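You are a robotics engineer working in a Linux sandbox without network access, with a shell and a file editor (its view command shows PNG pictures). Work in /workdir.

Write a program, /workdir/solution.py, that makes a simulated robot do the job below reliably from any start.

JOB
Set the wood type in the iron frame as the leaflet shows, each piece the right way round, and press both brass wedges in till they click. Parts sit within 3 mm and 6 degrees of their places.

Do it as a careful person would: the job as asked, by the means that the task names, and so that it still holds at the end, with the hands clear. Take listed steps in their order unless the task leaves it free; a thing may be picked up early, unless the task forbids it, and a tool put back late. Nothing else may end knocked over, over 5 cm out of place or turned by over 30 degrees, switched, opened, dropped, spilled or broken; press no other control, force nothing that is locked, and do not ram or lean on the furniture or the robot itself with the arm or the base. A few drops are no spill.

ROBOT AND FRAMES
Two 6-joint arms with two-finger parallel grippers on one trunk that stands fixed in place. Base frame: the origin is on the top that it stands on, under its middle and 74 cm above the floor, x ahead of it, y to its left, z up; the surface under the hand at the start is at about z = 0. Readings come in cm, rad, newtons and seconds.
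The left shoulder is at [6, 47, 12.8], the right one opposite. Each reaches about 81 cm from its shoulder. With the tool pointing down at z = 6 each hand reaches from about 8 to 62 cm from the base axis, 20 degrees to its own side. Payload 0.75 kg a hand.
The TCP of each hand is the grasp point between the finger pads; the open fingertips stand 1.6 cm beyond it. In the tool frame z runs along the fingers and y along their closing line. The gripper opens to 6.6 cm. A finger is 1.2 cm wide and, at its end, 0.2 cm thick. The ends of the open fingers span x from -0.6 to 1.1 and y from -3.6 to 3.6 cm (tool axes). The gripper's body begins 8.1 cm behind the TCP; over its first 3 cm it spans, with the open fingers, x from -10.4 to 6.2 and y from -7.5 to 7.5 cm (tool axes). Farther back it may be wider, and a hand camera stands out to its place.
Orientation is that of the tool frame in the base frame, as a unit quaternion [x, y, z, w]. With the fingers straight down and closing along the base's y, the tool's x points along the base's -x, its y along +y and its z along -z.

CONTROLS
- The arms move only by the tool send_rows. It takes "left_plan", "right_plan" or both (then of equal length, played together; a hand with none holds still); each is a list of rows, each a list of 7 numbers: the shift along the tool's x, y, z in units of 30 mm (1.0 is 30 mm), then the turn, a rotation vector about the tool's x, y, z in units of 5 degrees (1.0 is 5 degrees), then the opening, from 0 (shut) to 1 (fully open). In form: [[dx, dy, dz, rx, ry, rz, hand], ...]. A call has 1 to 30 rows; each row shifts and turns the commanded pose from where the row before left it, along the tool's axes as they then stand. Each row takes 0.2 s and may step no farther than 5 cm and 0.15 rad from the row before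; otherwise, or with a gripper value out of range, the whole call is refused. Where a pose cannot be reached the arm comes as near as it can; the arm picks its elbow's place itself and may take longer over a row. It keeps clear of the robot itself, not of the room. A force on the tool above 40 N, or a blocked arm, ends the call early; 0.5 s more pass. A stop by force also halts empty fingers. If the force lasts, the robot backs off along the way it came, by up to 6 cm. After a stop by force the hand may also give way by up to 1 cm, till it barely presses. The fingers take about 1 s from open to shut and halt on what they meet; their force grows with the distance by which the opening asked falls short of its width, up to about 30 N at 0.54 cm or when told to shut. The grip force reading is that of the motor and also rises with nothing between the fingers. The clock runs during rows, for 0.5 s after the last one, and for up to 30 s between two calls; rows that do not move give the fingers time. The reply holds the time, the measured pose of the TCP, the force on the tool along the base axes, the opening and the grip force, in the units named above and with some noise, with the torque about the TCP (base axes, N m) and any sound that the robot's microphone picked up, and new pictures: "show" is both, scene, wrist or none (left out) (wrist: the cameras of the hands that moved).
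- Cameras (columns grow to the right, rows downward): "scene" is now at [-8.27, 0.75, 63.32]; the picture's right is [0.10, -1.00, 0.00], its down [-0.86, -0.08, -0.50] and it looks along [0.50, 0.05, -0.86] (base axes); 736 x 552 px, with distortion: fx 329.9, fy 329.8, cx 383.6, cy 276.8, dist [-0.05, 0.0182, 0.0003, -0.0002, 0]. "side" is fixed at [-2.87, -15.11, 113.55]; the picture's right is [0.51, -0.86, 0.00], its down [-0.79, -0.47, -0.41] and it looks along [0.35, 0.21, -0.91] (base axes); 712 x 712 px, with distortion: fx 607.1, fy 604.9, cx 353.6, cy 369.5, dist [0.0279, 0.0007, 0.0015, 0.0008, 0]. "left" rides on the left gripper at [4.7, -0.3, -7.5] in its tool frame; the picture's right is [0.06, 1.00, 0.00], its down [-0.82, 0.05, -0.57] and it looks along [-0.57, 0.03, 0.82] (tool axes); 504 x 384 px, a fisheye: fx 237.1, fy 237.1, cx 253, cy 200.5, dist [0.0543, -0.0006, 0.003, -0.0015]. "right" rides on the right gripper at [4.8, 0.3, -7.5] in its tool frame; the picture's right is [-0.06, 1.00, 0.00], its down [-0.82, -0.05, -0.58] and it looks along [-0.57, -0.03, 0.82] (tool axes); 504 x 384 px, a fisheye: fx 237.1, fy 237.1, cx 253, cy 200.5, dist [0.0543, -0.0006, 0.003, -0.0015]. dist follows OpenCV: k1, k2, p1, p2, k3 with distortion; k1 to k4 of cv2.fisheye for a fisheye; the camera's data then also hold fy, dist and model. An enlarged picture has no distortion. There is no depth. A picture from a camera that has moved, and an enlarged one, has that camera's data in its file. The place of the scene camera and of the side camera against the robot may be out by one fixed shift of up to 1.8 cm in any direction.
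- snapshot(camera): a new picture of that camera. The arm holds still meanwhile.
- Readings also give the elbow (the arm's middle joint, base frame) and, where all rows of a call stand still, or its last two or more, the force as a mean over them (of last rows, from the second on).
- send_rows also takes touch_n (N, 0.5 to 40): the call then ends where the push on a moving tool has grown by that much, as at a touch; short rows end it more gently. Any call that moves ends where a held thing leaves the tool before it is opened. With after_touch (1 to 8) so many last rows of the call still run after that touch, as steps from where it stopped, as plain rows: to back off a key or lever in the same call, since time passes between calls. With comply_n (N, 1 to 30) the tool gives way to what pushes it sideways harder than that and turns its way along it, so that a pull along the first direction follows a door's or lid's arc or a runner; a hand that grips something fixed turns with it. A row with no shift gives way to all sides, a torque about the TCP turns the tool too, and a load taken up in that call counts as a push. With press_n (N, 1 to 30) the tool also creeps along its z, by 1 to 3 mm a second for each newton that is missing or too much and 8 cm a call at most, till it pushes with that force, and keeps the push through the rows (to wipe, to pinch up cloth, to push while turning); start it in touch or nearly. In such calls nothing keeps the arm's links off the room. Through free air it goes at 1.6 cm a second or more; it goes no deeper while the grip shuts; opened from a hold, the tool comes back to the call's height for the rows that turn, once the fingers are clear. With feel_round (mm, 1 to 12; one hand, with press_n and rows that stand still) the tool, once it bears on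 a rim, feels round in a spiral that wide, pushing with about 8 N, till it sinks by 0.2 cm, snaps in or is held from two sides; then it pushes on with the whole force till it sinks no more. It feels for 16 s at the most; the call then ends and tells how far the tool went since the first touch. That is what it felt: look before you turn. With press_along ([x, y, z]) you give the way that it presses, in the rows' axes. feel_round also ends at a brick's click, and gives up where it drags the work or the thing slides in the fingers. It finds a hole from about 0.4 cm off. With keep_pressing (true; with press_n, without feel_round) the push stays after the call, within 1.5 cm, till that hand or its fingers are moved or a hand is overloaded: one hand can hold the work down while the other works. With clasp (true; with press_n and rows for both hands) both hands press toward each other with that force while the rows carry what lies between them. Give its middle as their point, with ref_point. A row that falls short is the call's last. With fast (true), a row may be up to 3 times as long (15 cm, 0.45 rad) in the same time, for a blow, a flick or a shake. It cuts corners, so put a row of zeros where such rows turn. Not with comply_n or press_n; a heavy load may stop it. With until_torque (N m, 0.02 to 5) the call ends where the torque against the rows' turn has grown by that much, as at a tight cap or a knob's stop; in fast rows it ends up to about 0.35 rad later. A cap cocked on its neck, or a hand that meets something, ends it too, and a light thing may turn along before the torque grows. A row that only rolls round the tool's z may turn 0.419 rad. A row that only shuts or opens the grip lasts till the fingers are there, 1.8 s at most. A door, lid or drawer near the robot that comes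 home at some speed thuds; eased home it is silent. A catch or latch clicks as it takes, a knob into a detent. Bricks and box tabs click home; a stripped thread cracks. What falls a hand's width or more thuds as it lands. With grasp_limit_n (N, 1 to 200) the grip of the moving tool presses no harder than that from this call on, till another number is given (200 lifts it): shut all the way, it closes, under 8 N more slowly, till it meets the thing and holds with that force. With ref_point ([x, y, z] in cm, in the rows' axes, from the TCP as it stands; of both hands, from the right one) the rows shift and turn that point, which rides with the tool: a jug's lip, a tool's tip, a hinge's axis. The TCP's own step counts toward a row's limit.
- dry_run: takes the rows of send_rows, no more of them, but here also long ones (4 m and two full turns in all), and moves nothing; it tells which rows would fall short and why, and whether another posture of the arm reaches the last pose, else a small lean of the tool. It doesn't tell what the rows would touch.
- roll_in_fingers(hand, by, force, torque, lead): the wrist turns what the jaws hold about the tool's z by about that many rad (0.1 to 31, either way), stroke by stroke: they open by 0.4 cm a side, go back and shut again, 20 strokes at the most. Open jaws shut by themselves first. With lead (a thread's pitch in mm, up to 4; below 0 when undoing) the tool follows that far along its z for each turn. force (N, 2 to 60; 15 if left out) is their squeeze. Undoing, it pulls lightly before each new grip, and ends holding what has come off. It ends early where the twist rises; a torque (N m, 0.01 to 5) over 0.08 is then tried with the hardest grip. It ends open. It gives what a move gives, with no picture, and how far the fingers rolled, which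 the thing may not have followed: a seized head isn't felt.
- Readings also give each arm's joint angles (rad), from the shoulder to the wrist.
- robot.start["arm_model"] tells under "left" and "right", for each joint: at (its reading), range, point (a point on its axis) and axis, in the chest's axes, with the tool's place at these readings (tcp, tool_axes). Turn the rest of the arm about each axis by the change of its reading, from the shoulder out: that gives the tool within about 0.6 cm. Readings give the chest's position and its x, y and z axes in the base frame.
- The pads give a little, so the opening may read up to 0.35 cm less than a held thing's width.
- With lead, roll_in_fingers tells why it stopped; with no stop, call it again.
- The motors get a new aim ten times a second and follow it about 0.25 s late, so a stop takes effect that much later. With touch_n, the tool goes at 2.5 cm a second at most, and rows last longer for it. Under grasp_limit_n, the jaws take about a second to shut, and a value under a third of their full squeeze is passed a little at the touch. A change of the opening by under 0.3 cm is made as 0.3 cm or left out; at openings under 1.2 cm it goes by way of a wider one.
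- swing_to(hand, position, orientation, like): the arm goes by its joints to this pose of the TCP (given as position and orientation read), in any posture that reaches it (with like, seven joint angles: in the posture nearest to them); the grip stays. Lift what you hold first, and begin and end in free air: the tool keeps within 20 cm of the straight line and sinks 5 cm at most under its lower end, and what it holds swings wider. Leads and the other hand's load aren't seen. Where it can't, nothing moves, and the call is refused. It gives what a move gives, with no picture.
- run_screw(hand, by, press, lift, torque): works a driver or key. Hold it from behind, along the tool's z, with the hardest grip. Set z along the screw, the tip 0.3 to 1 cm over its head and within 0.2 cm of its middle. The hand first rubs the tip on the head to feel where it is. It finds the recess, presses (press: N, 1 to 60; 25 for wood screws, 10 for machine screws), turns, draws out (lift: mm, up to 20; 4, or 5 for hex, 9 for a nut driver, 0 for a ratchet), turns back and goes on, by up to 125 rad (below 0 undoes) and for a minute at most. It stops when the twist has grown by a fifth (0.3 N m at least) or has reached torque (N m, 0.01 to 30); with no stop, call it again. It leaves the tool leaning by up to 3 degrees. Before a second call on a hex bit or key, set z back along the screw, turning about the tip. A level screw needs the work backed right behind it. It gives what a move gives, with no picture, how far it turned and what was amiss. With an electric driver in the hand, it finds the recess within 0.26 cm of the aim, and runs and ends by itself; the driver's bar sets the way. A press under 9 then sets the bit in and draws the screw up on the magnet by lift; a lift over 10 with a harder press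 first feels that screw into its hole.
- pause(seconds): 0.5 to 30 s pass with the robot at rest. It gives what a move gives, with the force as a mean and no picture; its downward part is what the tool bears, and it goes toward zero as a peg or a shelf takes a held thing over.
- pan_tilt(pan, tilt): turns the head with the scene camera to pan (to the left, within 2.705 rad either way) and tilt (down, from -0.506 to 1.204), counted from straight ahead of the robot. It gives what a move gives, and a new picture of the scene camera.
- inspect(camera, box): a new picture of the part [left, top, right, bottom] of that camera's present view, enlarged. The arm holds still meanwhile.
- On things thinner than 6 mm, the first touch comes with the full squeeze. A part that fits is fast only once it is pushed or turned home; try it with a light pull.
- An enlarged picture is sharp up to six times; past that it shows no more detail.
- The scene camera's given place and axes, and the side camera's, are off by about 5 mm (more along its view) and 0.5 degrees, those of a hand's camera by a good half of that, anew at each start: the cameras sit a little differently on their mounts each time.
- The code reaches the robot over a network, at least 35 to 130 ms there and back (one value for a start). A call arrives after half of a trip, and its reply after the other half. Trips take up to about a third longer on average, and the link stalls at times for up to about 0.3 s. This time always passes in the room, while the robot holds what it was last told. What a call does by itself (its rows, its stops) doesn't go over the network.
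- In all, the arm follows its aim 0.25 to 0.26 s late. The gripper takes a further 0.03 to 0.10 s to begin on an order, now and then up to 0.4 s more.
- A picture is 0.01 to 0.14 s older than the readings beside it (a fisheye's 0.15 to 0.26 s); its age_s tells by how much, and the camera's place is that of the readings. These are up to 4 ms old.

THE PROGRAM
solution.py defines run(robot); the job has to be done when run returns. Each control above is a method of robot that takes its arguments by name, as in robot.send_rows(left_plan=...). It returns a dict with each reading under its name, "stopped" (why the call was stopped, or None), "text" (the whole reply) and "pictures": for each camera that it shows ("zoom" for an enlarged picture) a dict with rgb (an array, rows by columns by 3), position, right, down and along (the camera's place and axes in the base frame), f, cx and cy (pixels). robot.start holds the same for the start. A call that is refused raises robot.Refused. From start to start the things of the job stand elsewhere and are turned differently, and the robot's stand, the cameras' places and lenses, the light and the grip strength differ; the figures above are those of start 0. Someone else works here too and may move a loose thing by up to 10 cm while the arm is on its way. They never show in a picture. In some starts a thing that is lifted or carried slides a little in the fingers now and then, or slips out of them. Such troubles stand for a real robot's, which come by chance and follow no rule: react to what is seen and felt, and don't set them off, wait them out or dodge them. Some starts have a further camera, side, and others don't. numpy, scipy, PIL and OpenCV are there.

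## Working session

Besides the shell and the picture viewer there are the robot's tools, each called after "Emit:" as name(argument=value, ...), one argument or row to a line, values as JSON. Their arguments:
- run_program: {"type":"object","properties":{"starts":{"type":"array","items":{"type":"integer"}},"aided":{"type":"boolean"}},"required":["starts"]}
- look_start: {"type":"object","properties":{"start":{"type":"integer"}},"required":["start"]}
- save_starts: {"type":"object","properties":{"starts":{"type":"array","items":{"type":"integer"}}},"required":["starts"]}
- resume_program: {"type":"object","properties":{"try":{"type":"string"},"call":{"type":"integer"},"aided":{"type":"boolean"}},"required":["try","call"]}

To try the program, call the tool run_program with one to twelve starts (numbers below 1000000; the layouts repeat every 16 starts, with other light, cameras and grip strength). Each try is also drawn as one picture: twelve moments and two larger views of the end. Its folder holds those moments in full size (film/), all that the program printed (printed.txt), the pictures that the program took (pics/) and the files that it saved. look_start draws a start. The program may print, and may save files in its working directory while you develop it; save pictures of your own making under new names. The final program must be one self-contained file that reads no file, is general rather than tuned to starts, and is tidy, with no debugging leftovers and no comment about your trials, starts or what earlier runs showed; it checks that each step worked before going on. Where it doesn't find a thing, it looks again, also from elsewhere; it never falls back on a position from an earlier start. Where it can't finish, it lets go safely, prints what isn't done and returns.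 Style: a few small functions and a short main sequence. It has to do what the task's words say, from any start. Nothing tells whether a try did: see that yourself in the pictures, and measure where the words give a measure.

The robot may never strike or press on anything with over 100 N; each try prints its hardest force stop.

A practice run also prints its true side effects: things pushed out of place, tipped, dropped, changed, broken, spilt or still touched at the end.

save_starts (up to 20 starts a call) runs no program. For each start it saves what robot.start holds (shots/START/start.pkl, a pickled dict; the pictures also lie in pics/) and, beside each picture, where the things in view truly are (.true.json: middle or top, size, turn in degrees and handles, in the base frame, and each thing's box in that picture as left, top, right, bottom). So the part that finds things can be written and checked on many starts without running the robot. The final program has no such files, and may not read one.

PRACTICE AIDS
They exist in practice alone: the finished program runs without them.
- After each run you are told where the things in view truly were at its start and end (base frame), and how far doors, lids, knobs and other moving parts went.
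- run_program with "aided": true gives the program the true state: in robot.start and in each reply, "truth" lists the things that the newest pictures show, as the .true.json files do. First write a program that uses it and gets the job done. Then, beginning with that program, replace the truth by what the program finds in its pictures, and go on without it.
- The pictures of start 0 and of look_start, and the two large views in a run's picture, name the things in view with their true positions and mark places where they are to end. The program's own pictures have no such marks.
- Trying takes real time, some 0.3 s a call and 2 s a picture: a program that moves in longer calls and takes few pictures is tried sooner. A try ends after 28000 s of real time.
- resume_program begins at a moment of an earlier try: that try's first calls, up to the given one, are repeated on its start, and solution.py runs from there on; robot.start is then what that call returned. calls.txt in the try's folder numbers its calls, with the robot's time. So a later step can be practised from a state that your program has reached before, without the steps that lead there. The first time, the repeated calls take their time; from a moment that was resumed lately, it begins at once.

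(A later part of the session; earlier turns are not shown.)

View /workdir/pics/m0.png

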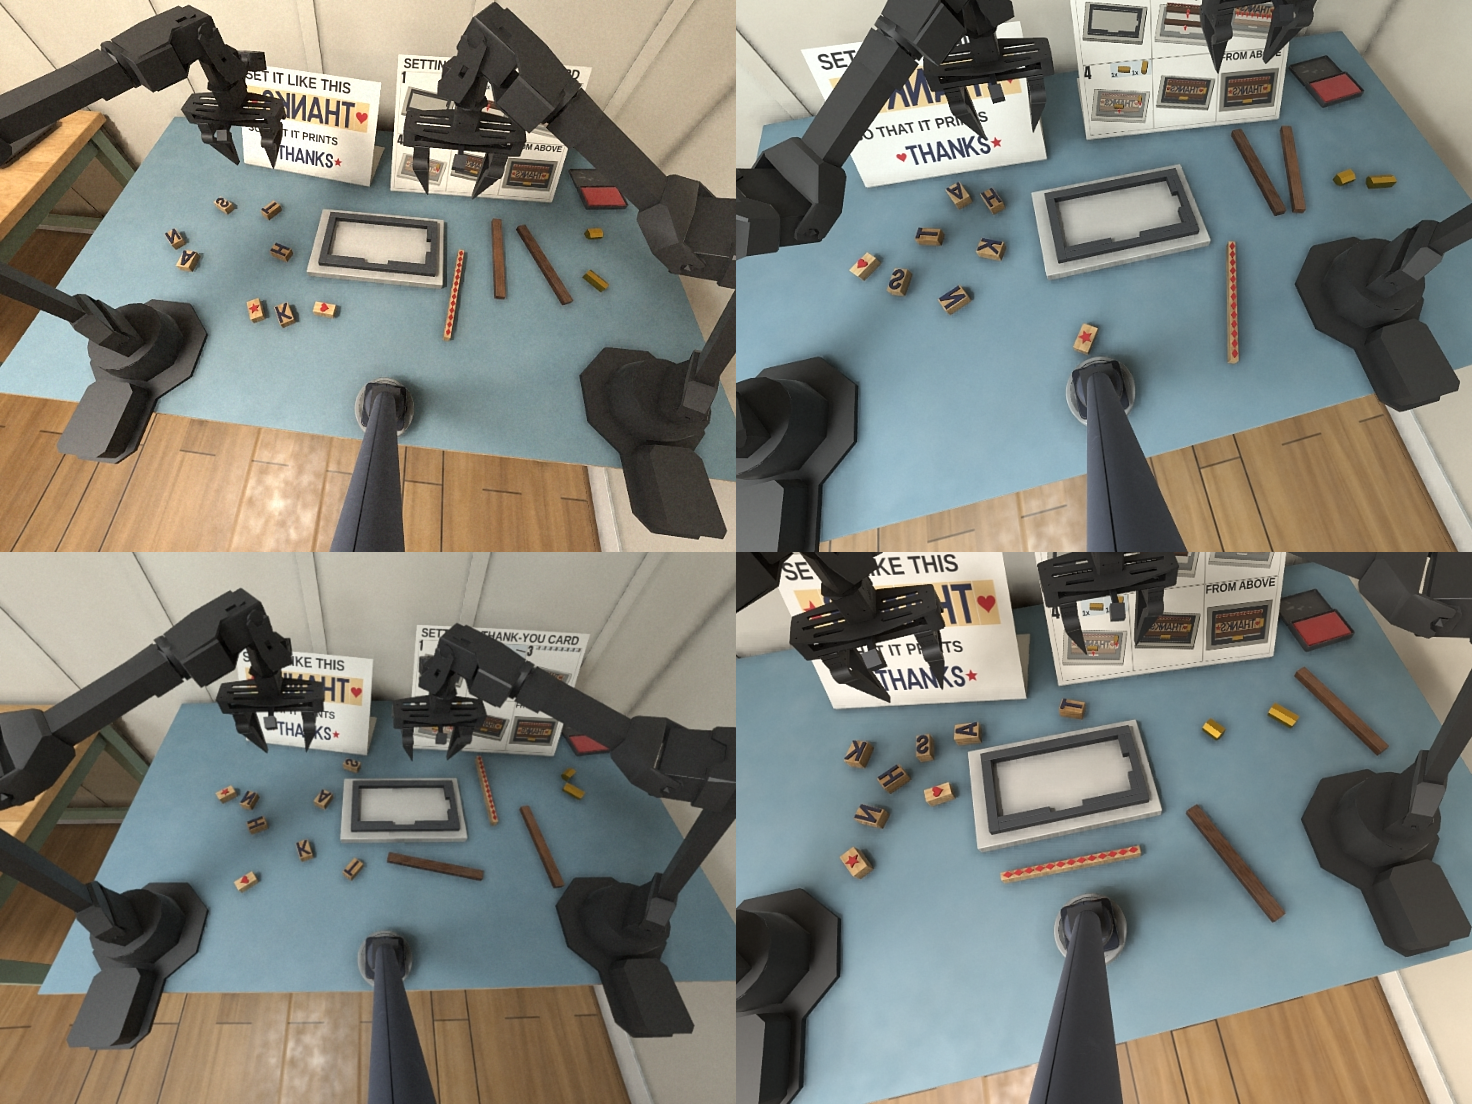

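View /workdir/pics/m1.png

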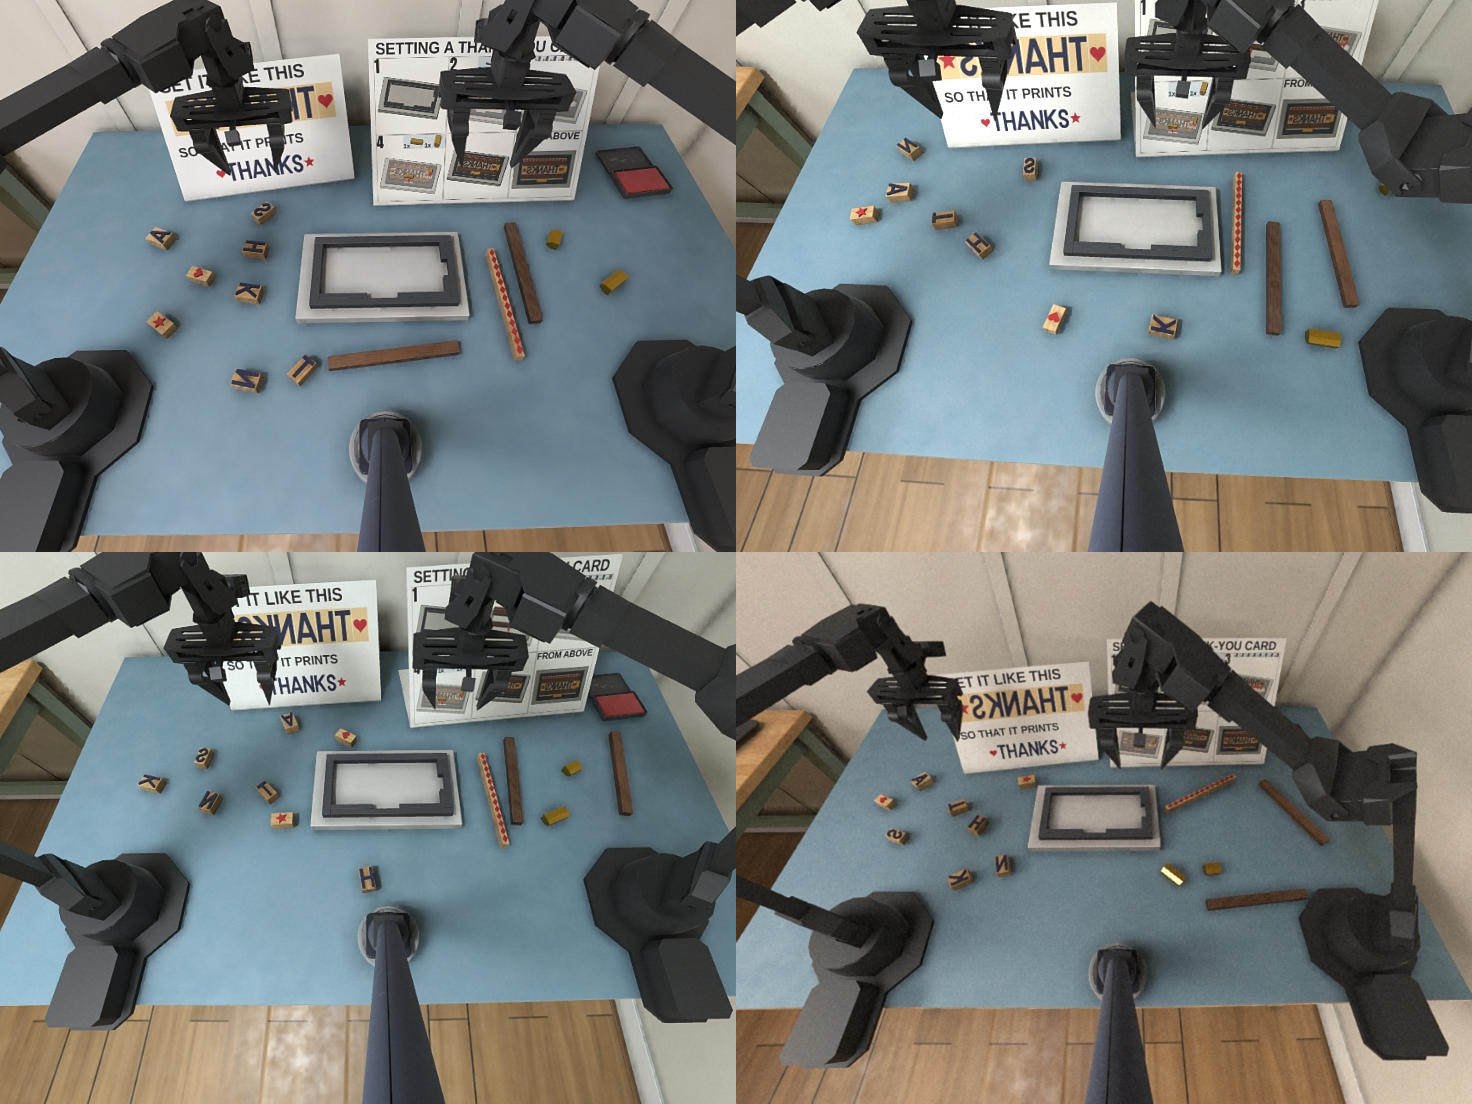

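View /workdir/pics/m2.png

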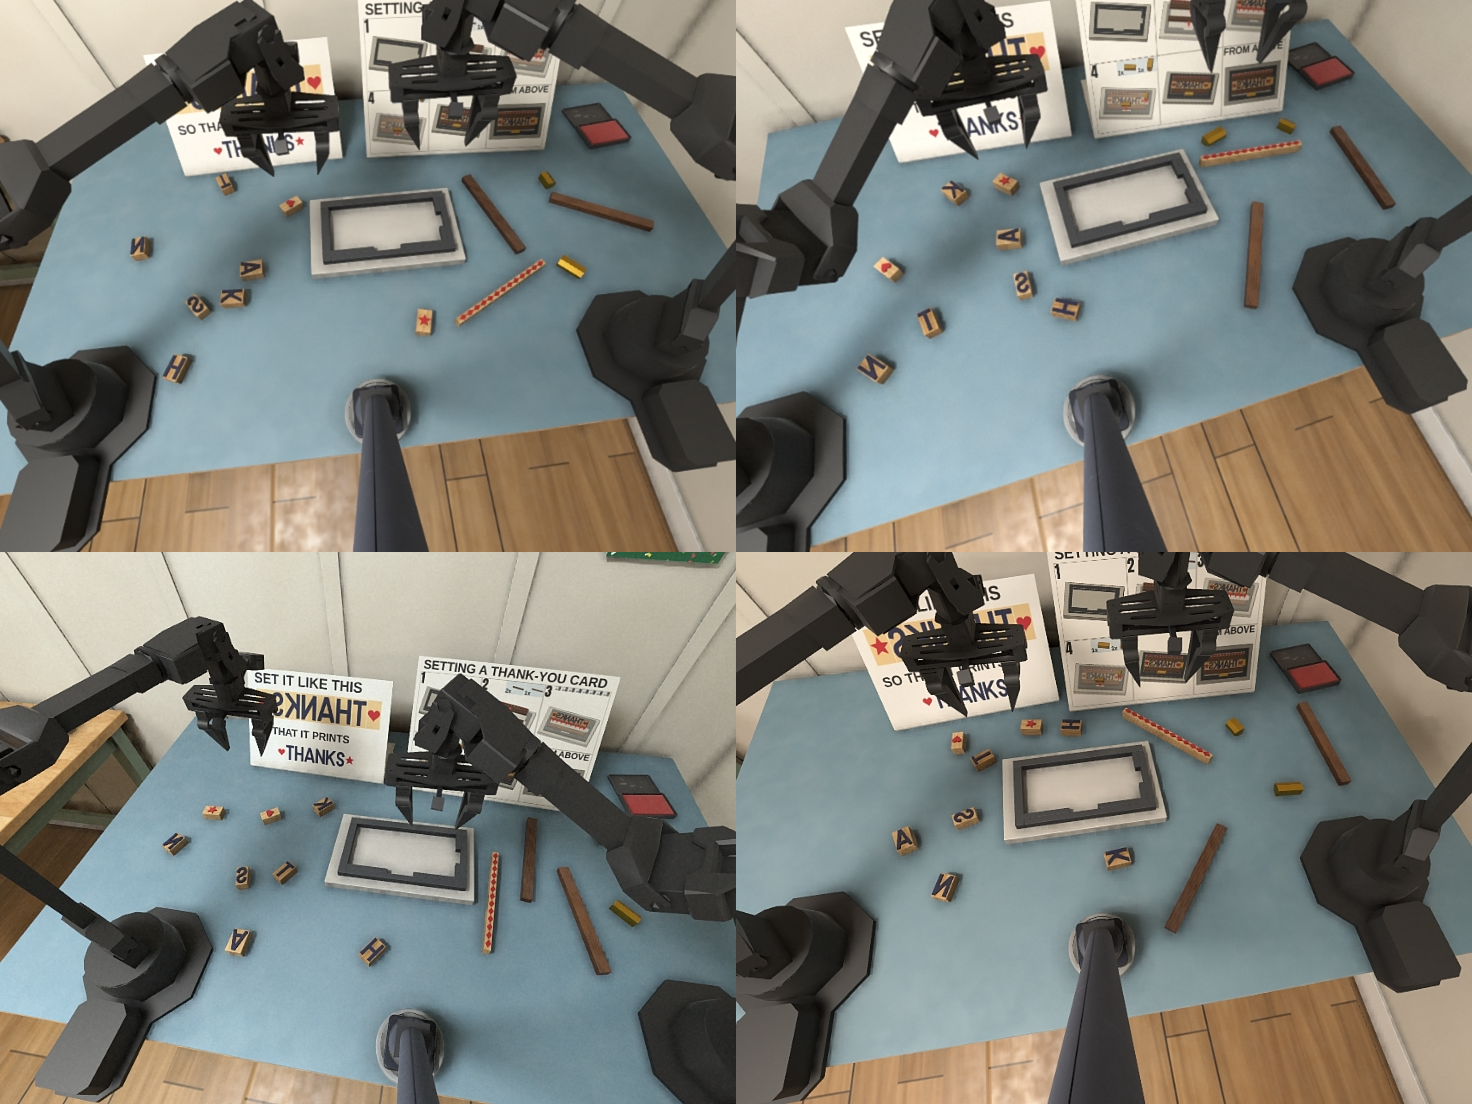

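View /workdir/pics/m3.png

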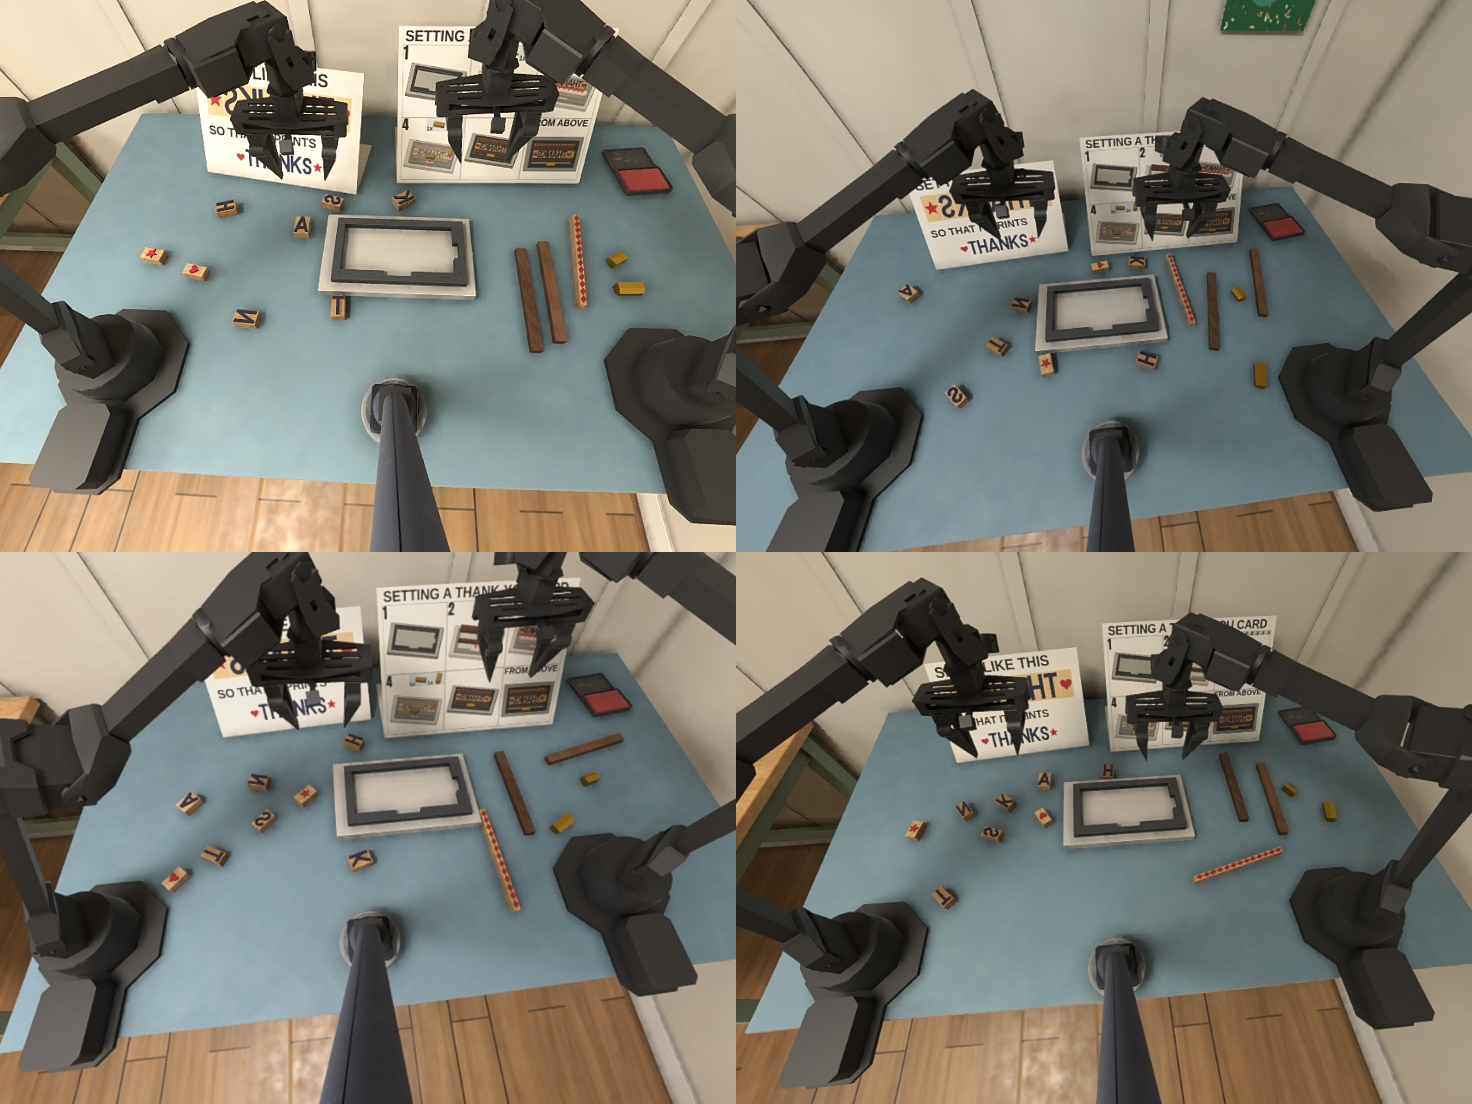

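```bash
cd /workdir; python -c "
import json,glob
for s in range(16):
    t={}
    for c in ['scene','side','left','right']:
        for i,x in enumerate(json.load(open(f'shots/{s}/pics/000_{c}.true.json'))['things']):
            t[(x['name'],tuple(x['centre']))]=x
    print(s)
    for x in t.values(): print('   ',x['name'],x['centre'],x['size'],x['yaw'],x['tilt'],x['foot_top_z'], [k for k in x if k not in ('name','centre','size','yaw','tilt','foot_top_z','box')]) if s in (1,2) or 'wedge' in x['name'] else None
"
cat > solution.py <<'E'
import numpy as np
from scipy.spatial.transform import Rotation as Rot
from PIL import Image

def rows_to(p0,R0,p1,R1,g,step=3.0):
    rv=Rot.from_matrix(R0.T@R1).as_rotvec()
    n=int(max(1,np.ceil(np.linalg.norm(p1-p0)/step),np.ceil(np.linalg.norm(rv)/0.12)))
    rows=[];R=R0.copy()
    for i in range(n):
        d=R.T@(p1-p0)/n
        rows.append([*(d/3),*(np.degrees(rv/n)/5),g])
        R=R@Rot.from_rotvec(rv/n).as_matrix()
    return rows
DOWN=np.diag([-1.,1,-1])
def run(robot):
    s=robot.start
    for h,t in (('left',[25,45,28]),('right',[25,-45,28])):
        r=robot.send_rows(**{h+'_plan':rows_to(np.array(s[h+'_position']),Rot.from_quat(s[h+'_orientation']).as_matrix(),np.array(t),DOWN,1)},show='none')
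        print(r['text'])
    r=robot.pan_tilt(pan=-0.22,tilt=0.6)
    print(r['text'])
    p=r['pictures']['scene']
    def proj(P):
        d=np.array(P)-p['position']
        return p['cx']+p['f']*d@p['right']/(d@p['along']),p['cy']+p['f']*d@p['down']/(d@p['along'])
    u,v=proj([60,-16.6,13])
    r=robot.inspect(camera='scene',box=[int(u-100),int(v-75),int(u+100),int(v+75)])
    print(r['text'],{k:(v if k!='rgb' else v.shape) for k,v in r['pictures']['zoom'].items()})
    for du in (-55,0,55):
        for dv in (-22,30):
            r=robot.inspect(camera='scene',box=[int(u+du-45),int(v+dv-34),int(u+du+45),int(v+dv+34)])
    r=robot.pan_tilt(pan=0,tilt=1.0)
    p=r['pictures']['scene']
    u,v=proj([34,4,2])
    r=robot.inspect(camera='scene',box=[int(u-80),int(v-60),int(u+80),int(v+60)])
    print(r['text'],{k:(v if k!='rgb' else v.shape) for k,v in r['pictures']['zoom'].items()})
    u,v=proj([38,-44,2])
    r=robot.inspect(camera='scene',box=[int(u-50),int(v-40),int(u+50),int(v+40)])
    print(r.get('truth'))
E
```

```text
0
    long brass wedge [31.8, -44.2, 0.9] [5.0, 1.8, 2.2] -135.0 90 [0.0, 1.8] []
    short brass wedge [44.9, -46.5, 0.9] [1.8, 3.4, 2.2] -168.0 90 [0.0, 1.8] []
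1
    star type block [9.0, 0.5, 1.2] [2.5, 4.2, 2.3] 55.0 0 [0.0, 2.3] []
    letter s type block [26.4, 29.6, 1.2] [2.3, 4.2, 2.3] -109.0 0 [0.0, 2.3] []
    letter k type block [29.0, 13.5, 1.2] [2.8, 4.2, 2.3] -26.0 0 [0.0, 2.3] []
    letter n type block [20.8, 20.5, 1.2] [2.7, 4.2, 2.3] -155.0 0 [0.0, 2.3] []
    letter a type block [42.4, 18.4, 1.2] [3.0, 4.2, 2.3] 113.0 0 [0.0, 2.3] []
    letter h type block [39.5, 12.1, 1.2] [2.6, 4.2, 2.3] -68.0 0 [0.0, 2.3] []
    letter t type block [34.4, 24.2, 1.2] [2.4, 4.2, 2.3] -18.0 0 [0.0, 2.3] []
    heart type block [31.0, 35.6, 1.2] [2.2, 4.2, 2.3] -136.0 0 [0.0, 2.3] []
    diamond border strip [9.9, -24.7, 1.2] [21.4, 1.2, 2.3] 160.0 0 [0.0, 2.3] []
    spacing stick [34.9, -39.8, 0.7] [21.4, 2.1, 1.4] 2.0 0 [0.0, 1.4] []
    spacing stick [34.1, -47.1, 0.7] [21.4, 2.1, 1.4] 162.0 0 [0.0, 1.4] []
    long brass wedge [26.7, -63.0, 0.9] [5.0, 1.8, 2.2] -98.0 90 [0.0, 1.8] []
    short brass wedge [28.9, -56.1, 0.9] [1.8, 3.4, 2.2] -171.0 90 [0.0, 1.8] []
    type layout card [56.8, 18.1, 10.7] [36.0, 16.3, 21.3] -93.0 0 [0.0, 21.3] []
    leaflet [58.8, -30.1, 13.3] [42.0, 19.3, 26.5] -95.0 0 [0.0, 26.5] []
2
    star type block [39.9, 39.8, 1.2] [2.5, 4.2, 2.3] 36.0 0 [0.0, 2.3] []
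    letter s type block [49.3, 7.9, 1.2] [2.3, 4.2, 2.3] 156.0 0 [0.0, 2.3] []
    letter k type block [23.7, 17.9, 1.2] [2.8, 4.2, 2.3] 110.0 0 [0.0, 2.3] []
    letter n type block [38.0, 33.4, 1.2] [2.7, 4.2, 2.3] 74.0 0 [0.0, 2.3] []
    letter a type block [38.0, 14.7, 1.2] [3.0, 4.2, 2.3] 63.0 0 [0.0, 2.3] []
    letter h type block [30.6, 30.0, 1.2] [2.6, 4.2, 2.3] 25.0 0 [0.0, 2.3] []
    letter t type block [18.9, 6.6, 1.2] [2.4, 4.2, 2.3] 52.0 0 [0.0, 2.3] []
    heart type block [16.2, 29.6, 1.2] [2.2, 4.2, 2.3] -144.0 0 [0.0, 2.3] []
    diamond border strip [41.1, -27.1, 1.2] [21.4, 1.2, 2.3] -179.0 0 [0.0, 2.3] []
    spacing stick [19.5, -11.5, 0.7] [21.4, 2.1, 1.4] -103.0 0 [0.0, 1.4] []
    spacing stick [24.8, -37.3, 0.7] [21.4, 2.1, 1.4] 7.0 0 [0.0, 1.4] []
    long brass wedge [40.1, -50.4, 0.9] [5.0, 1.8, 2.2] 49.0 90 [0.0, 1.8] []
    short brass wedge [46.2, -51.2, 0.9] [1.8, 3.4, 2.2] 40.0 90 [0.0, 1.8] []
    type layout card [65.0, 20.2, 10.7] [36.0, 16.3, 21.3] -100.0 0 [0.0, 21.3] []
    leaflet [64.6, -29.4, 13.3] [42.0, 19.3, 26.5] -94.0 0 [0.0, 26.5] []
3
    long brass wedge [29.6, -40.8, 0.9] [5.0, 1.8, 2.2] 40.0 90 [0.0, 1.8] []
    short brass wedge [29.4, -27.7, 0.9] [1.8, 3.4, 2.2] 124.0 90 [0.0, 1.8] []
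4
    long brass wedge [27.8, -42.2, 0.9] [5.0, 1.8, 2.2] -55.0 90 [0.0, 1.8] []
    short brass wedge [37.6, -33.5, 0.9] [1.8, 3.4, 2.2] 64.0 90 [0.0, 1.8] []
5
    long brass wedge [10.2, -30.6, 0.9] [5.0, 1.8, 2.2] 83.0 90 [0.0, 1.8] []
    short brass wedge [42.0, -49.1, 0.9] [1.8, 3.4, 2.2] 38.0 90 [0.0, 1.8] []
6
    long brass wedge [23.1, -34.0, 0.9] [5.0, 1.8, 2.2] 112.0 90 [0.0, 1.8] []
    short brass wedge [34.6, -40.4, 0.9] [1.8, 3.4, 2.2] -153.0 90 [0.0, 1.8] []
7
    long brass wedge [19.7, -12.0, 0.9] [5.0, 1.8, 2.2] 48.0 90 [0.0, 1.8] []
    short brass wedge [20.9, -20.6, 0.9] [1.8, 3.4, 2.2] -176.0 90 [0.0, 1.8] []
8
    long brass wedge [22.4, -39.9, 0.9] [5.0, 1.8, 2.2] 44.0 90 [0.0, 1.8] []
    short brass wedge [44.6, -42.7, 0.9] [1.8, 3.4, 2.2] -78.0 90 [0.0, 1.8] []
9
    long brass wedge [46.0, -37.6, 0.9] [5.0, 1.8, 2.2] 108.0 90 [0.0, 1.8] []
    short brass wedge [44.8, -54.0, 0.9] [1.8, 3.4, 2.2] -54.0 90 [0.0, 1.8] []
10
    long brass wedge [28.2, -38.9, 0.9] [5.0, 1.8, 2.2] -132.0 90 [0.0, 1.8] []
    short brass wedge [46.4, -38.0, 0.9] [1.8, 3.4, 2.2] 108.0 90 [0.0, 1.8] []
11
    long brass wedge [24.2, -39.5, 0.9] [5.0, 1.8, 2.2] -94.0 90 [0.0, 1.8] []
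    short brass wedge [40.5, -33.7, 0.9] [1.8, 3.4, 2.2] 109.0 90 [0.0, 1.8] []
12
    long brass wedge [24.1, -44.9, 0.9] [5.0, 1.8, 2.2] 93.0 90 [0.0, 1.8] []
    short brass wedge [30.9, -44.1, 0.9] [1.8, 3.4, 2.2] 30.0 90 [0.0, 1.8] []
13
    long brass wedge [10.9, -32.6, 0.9] [5.0, 1.8, 2.2] -18.0 90 [0.0, 1.8] []
    short brass wedge [31.4, -34.9, 0.9] [1.8, 3.4, 2.2] 106.0 90 [0.0, 1.8] []
14
    long brass wedge [19.3, -41.9, 0.9] [5.0, 1.8, 2.2] 119.0 90 [0.0, 1.8] []
    short brass wedge [29.7, -52.2, 0.9] [1.8, 3.4, 2.2] 15.0 90 [0.0, 1.8] []
15
    long brass wedge [30.6, -54.2, 0.9] [5.0, 1.8, 2.2] -14.0 90 [0.0, 1.8] []
    short brass wedge [38.0, -47.0, 0.9] [1.8, 3.4, 2.2] -56.0 90 [0.0, 1.8] []
```

Emit:
run_program(
  starts=[0],
  aided=true,
)

```text
start 0: the program ran to its end; ended at 8 s after 13 calls; force stops 0; side effects: none; picture: runs/002_start0/film.png
truly, at the start (base frame, cm): star type block middle [16.2, 28.3, 1.2], turned -61.0 degrees; letter s type block middle [43.1, 44.9, 1.2], turned 151.0 degrees; letter k type block middle [15.9, 22.1, 1.2], turned 122.0 degrees; letter n type block middle [31.8, 52.8, 1.2], turned -43.0 degrees; letter a type block middle [26.3, 47.2, 1.2], turned 87.0 degrees; letter h type block middle [30.9, 26.8, 1.2], turned 162.0 degrees; letter t type block middle [42.9, 32.6, 1.2], turned 56.0 degrees; heart type block middle [18.0, 14.2, 1.2], turned -5.0 degrees; diamond border strip middle [25.1, -12.3, 1.2], turned -8.0 degrees; spacing stick middle [35.3, -32.7, 0.7], turned -157.0 degrees; spacing stick middle [35.8, -22.5, 0.7], turned -2.0 degrees; long brass wedge middle [31.8, -44.2, 0.9], turned -135.0 degrees; short brass wedge middle [44.9, -46.5, 0.9],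 turned -168.0 degrees; type layout card middle [64.9, 26.4, 10.7], turned -98.0 degrees; leaflet middle [63.8, -16.6, 13.3], turned -88.0 degrees
truly, at the end (base frame, cm): star type block middle [16.2, 28.3, 1.2], turned -61.0 degrees; letter s type block middle [43.1, 44.9, 1.2], turned 151.0 degrees; letter k type block middle [15.9, 22.1, 1.2], turned 122.0 degrees; letter n type block middle [31.8, 52.8, 1.2], turned -43.0 degrees; letter a type block middle [26.3, 47.2, 1.2], turned 87.0 degrees; letter h type block middle [30.9, 26.8, 1.2], turned 162.0 degrees; letter t type block middle [42.9, 32.6, 1.2], turned 56.0 degrees; heart type block middle [18.0, 14.2, 1.2], turned -5.0 degrees; diamond border strip middle [25.1, -12.3, 1.2], turned -8.0 degrees; spacing stick middle [35.3, -32.7, 0.7], turned -157.0 degrees; spacing stick middle [35.8, -22.5, 0.7], turned -2.0 degrees; long brass wedge middle [31.8, -44.2, 0.9], turned -135.0 degrees; short brass wedge middle [44.9, -46.5, 0.9], turned -168.0 degrees; ink pad middle [61.5, -51.0, 0.8], turned -82.0 degrees
 cx and cy of its own {'position': array([-5.65, -2.33, 67.45]), 'right': array([-0.2196, -0.9756,  0.    ]), 'down': array([-0.552 ,  0.1242, -0.8246]), 'along': array([ 0.8044, -0.181 , -0.5658]), 'f': 1200.5, 'cx': 377.5, 'cy': 178.6, 'age_s': 0.031, 'rgb': (550, 736, 3)}
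4.56 times; it has an f, cx and cy of its own {'position': array([-7.870e+00,  1.000e-02,  6.367e+01]), 'right': array([ 0.0016, -1.    ,  0.    ]), 'down': array([-0.8415, -0.0013, -0.5403]), 'along': array([ 0.5403,  0.0009, -0.8415]), 'f': 1504.3, 'cx': 449.0, 'cy': 315.7, 'age_s': 0.036, 'rgb': (550, 736, 3)}
[{'name': 'star type block', 'centre': [16.2, 28.3, 1.2], 'size': [2.5, 4.2, 2.3], 'yaw': -61.0, 'tilt': 0, 'foot_top_z': [0.0, 2.3]}, {'name': 'letter s type block', 'centre': [43.1, 44.9, 1.2], 'size': [2.3, 4.2, 2.3], 'yaw': 151.0, 'tilt': 0, 'foot_top_z': [0.0, 2.3]}, {'name': 'letter k type block', 'centre': [15.9, 22.1, 1.2], 'size': [2.8, 4.2, 2.3], 'yaw': 122.0, 'tilt': 0, 'foot_top_z': [0.0, 2.3]}, {'name': 'letter n type block', 'centre': [31.8, 52.8, 1.2], 'size': [2.7, 4.2, 2.3], 'yaw': -43.0, 'tilt': 0, 'foot_top_z': [0.0, 2.3]}, {'name': 'letter a type block', 'centre': [26.3, 47.2, 1.2], 'size': [3.0, 4.2, 2.3], 'yaw': 87.0, 'tilt': 0, 'foot_top_z': [0.0, 2.3]}, {'name': 'letter h type block', 'centre': [30.9, 26.8, 1.2], 'size': [2.6, 4.2, 2.3], 'yaw': 162.0, 'tilt': 0, 'foot_top_z': [0.0, 2.3]}, {'name': 'letter t type block', 'centre': [42.9, 32.6, 1.2], 'size': [2.4, 4.2, 2.3], 'yaw': 56.0, 'tilt': 0, 'foot_top_z': [0.0, 2.3]}, {'name': 'heart type block', 'centre': [18.0, 14.2, 1.2], 'size': [2.2, 4.2, 2.3], 'yaw': -5.0, 'tilt': 0, 'foot_top_z': [0.0, 2.3]}, {'name': 'diamond border strip', 'centre': [25.1, -12.3, 1.2], 'size': [21.4, 1.2, 2.3], 'yaw': -8.0, 'tilt': 0, 'foot_top_z': [0.0, 2.3]}, {'name': 'spacing stick', 'centre': [35.3, -32.7, 0.7], 'size': [21.4, 2.1, 1.4], 'yaw': -157.0, 'tilt': 0, 'foot_top_z': [0.0, 1.4]}, {'name': 'spacing stick', 'centre': [35.8, -22.5, 0.7], 'size': [21.4, 2.1, 1.4], 'yaw': -2.0, 'tilt': 0, 'foot_top_z':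 [0.0, 1.4]}, {'name': 'long brass wedge', 'centre': [31.8, -44.2, 0.9], 'size': [5.0, 1.8, 2.2], 'yaw': -135.0, 'tilt': 90, 'foot_top_z': [0.0, 1.8]}, {'name': 'short brass wedge', 'centre': [44.9, -46.5, 0.9], 'size': [1.8, 3.4, 2.2], 'yaw': -168.0, 'tilt': 90, 'foot_top_z': [0.0, 1.8]}, {'name': 'ink pad', 'centre': [61.5, -51.0, 0.8], 'size': [11.0, 14.4, 1.6], 'yaw': -82.0, 'tilt': 0, 'foot_top_z': [0.0, 1.6]}]
```

```bash
cd /workdir; ls -R runs/002_start0; cat runs/002_start0/printed.txt | cut -c1-300 | head -80; cat runs/002_start0/calls.txt | cut -c1-200
```

```text
runs/002_start0:
calls.txt
film
film.png
pics
printed.txt
solution.py

runs/002_start0/film:
00_0s.png
01_0s.png
02_5s.png
03_5s.png
04_5s.png
05_6s.png
06_6s.png
07_8s.png
08_8s.png
09_8s.png
10_8s.png
11_8s.png

runs/002_start0/pics:
000_left.json
000_left.png
000_right.json
000_right.png
000_scene.json
000_scene.png
000_side.json
000_side.png
004_scene.json
004_scene.png
005_zoom.json
005_zoom.png
006_zoom.json
006_zoom.png
007_zoom.json
007_zoom.png
008_zoom.json
008_zoom.png
009_zoom.json
009_zoom.png
010_zoom.json
010_zoom.png
011_zoom.json
011_zoom.png
012_scene.json
012_scene.png
013_zoom.json
013_zoom.png
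014_zoom.json
014_zoom.png
t: 2.0
left_position: [25.24, 44.95, 28.02]
left_orientation: [0.0, 1.0, -0.001, 0.001]
left_force: [4.6, -0.5, 4.2]
left_wrist_torque: [0.04, -0.14, 0.05]
left_width: 6.6
left_grip_force: 0.0
left_joint angles: [0.103, -0.531, 0.0, 1.888, 0.002, 1.78, 0.103]
left_elbow: [-4.0, 47.99, 41.7]
right_position: [28.18, -6.25, 27.69]
right_orientation: [-0.002, 1.0, -0.007, -0.003]
right_force: [-3.4, -6.0, -4.2]
right_wrist_torque: [0.11, -0.16, -0.04]
right_width: 6.6
right_grip_force: 0.0
right_joint angles: [1.073, 0.457, 0.0, 0.752, 0.0, 1.946, 1.068]
right_elbow: [14.9, -30.69, 37.11]
left joints allow a turn about the tool's z of: [3.142, -2.967]
chest position: [0.02, -0.01, 12.8]
chest axes: [[1.0, 0.0, 0.0], [0.0, 1.0, 0.0], [0.0, 0.0, 1.0]]
head pan, tilt: [0.096, 1.044]
t: 5.1
left_position: [25.12, 44.96, 27.98]
left_orientation: [-0.002, 1.0, -0.003, 0.001]
left_force: [3.8, -1.8, 2.7]
left_wrist_torque: [0.07, -0.08, 0.01]
left_width: 6.6
left_grip_force: 0.1
left_joint angles: [0.099, -0.534, 0.0, 1.894, 0.005, 1.78, 0.103]
left_elbow: [-4.11, 48.01, 41.7]
right_position: [25.22, -44.98, 27.9]
right_orientation: [0.0, 1.0, 0.007, 0.0]
right_force: [4.9, 0.6, 3.9]
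right_wrist_torque: [-0.02, -0.25, -0.02]
right_width: 6.6
right_grip_force: 0.1
right_joint angles: [0.091, -0.531, 0.0, 1.894, 0.014, 1.778, 0.093]
right_elbow: [-4.0, -47.9, 41.7]
right joints allow a turn about the tool's z of: [2.967, -3.142]
chest position: [0.02, -0.01, 12.8]
chest axes: [[1.0, 0.0, 0.0], [0.0, 1.0, 0.0], [0.0, 0.0, 1.0]]
head pan, tilt: [0.096, 1.044]
t: 6.5
left_position: [25.11, 44.97, 27.97]
left_orientation: [-0.002, 1.0, -0.003, 0.001]
left_force: [4.3, 0.8, 3.3]
left_wrist_torque: [0.06, -0.1, 0.03]
left_width: 6.6
left_grip_force: 0.0
left_joint angles: [0.099, -0.534, 0.0, 1.894, 0.005, 1.78, 0.103]
left_elbow: [-4.11, 48.01, 41.7]
right_position: [25.17, -45.02, 27.88]
right_orientation: [0.001, 1.0, 0.008, -0.001]
right_force: [5.8, 0.2, 3.6]
right_wrist_torque: [-0.05, -0.15, -0.03]
right_width: 6.6
right_grip_force: 0.1
right_joint angles: [0.087, -0.532, 0.0, 1.895, 0.016, 1.778, 0.091]
right_elbow: [-4.11, -47.9, 41.7]
chest position: [0.02, -0.01, 12.8]
chest axes: [[1.0, 0.0, 0.0], [0.0, 1.0, 0.0], [0.0, 0.0, 1.0]]
head pan, tilt: [-0.222, 0.602]
3.64 times; it has an f, cx and cy of its own {'position': array([-5.65, -2.33, 67.45]), 'right': array([-0.2196, -0.9756,  0.    ]), 'down': array([-0.552 ,  0.1242, -0.8246]), 'along': array([ 0.8044, -0.181 , -0.5658]), 'f': 1200.5, 'cx': 377.5, 'cy': 178.6, 'age_s': 0.031, 'rgb': (550, 736, 3)}
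4.56 times; it has an f, cx and cy of its own {'position': array([-7.870e+00,  1.000e-02,  6.367e+01]), 'right': array([ 0.0016, -1.    ,  0.    ]), 'down': array([-0.8415, -0.0013, -0.5403]), 'along': array([ 0.5403,  0.0009, -0.8415]), 'f': 1504.3, 'cx': 449.0, 'cy': 315.7, 'age_s': 0.036, 'rgb': 
[{'name': 'star type block', 'centre': [16.2, 28.3, 1.2], 'size': [2.5, 4.2, 2.3], 'yaw': -61.0, 'tilt': 0, 'foot_top_z': [0.0, 2.3]}, {'name': 'letter s type block', 'centre': [43.1, 44.9, 1.2], 'size': [2.3, 4.2, 2.3], 'yaw': 151.0, 'tilt': 0, 'foot_top_z': [0.0, 2.3]}, {'name': 'letter k type blo
1 2.0 s send_rows
2 5.1 s send_rows
3 6.5 s pan_tilt
4 6.5 s inspect
5 6.6 s inspect
6 6.7 s inspect
7 6.7 s inspect
8 6.8 s inspect
9 6.8 s inspect
10 6.9 s inspect
11 8.2 s pan_tilt
12 8.3 s inspect
13 8.4 s inspect
```

View /workdir/runs/002_start0/film.png

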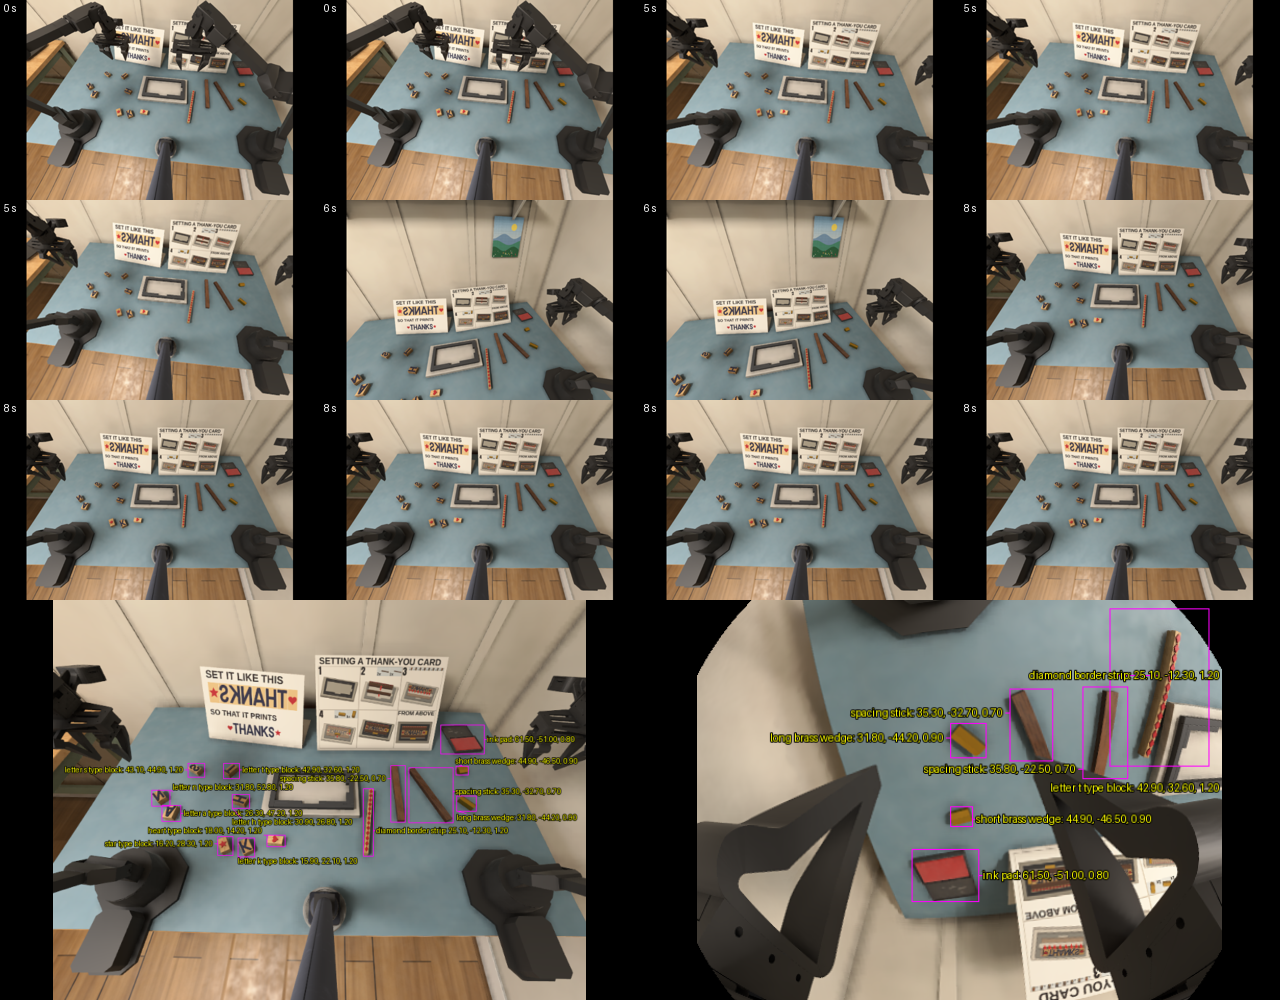

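View /workdir/runs/002_start0/pics/005_zoom.png

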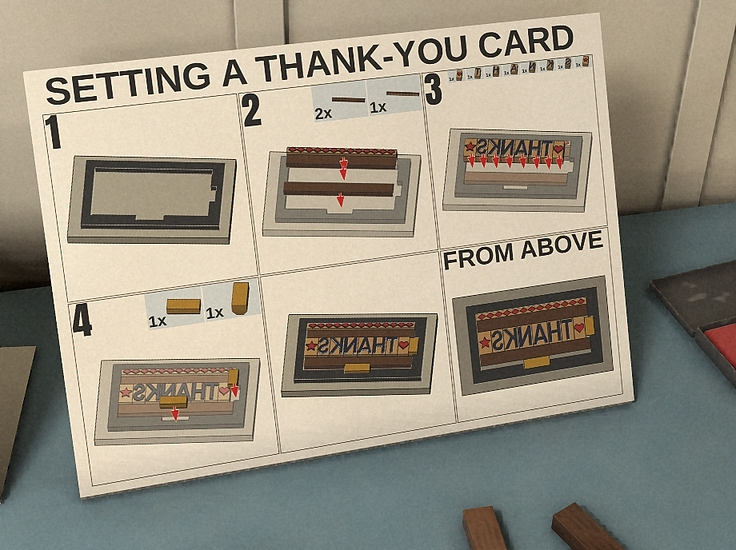

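```bash
cd /workdir; python -c "
from PIL import Image
import numpy as np
g=lambda i:np.array(Image.open(f'runs/002_start0/pics/{i:03d}_zoom.png').convert('RGB'))
Image.fromarray(np.vstack([np.hstack([g(8),g(10)]),np.hstack([g(7),g(11)])])).save('pics/a.png')
"
```

```text
(no output)
```

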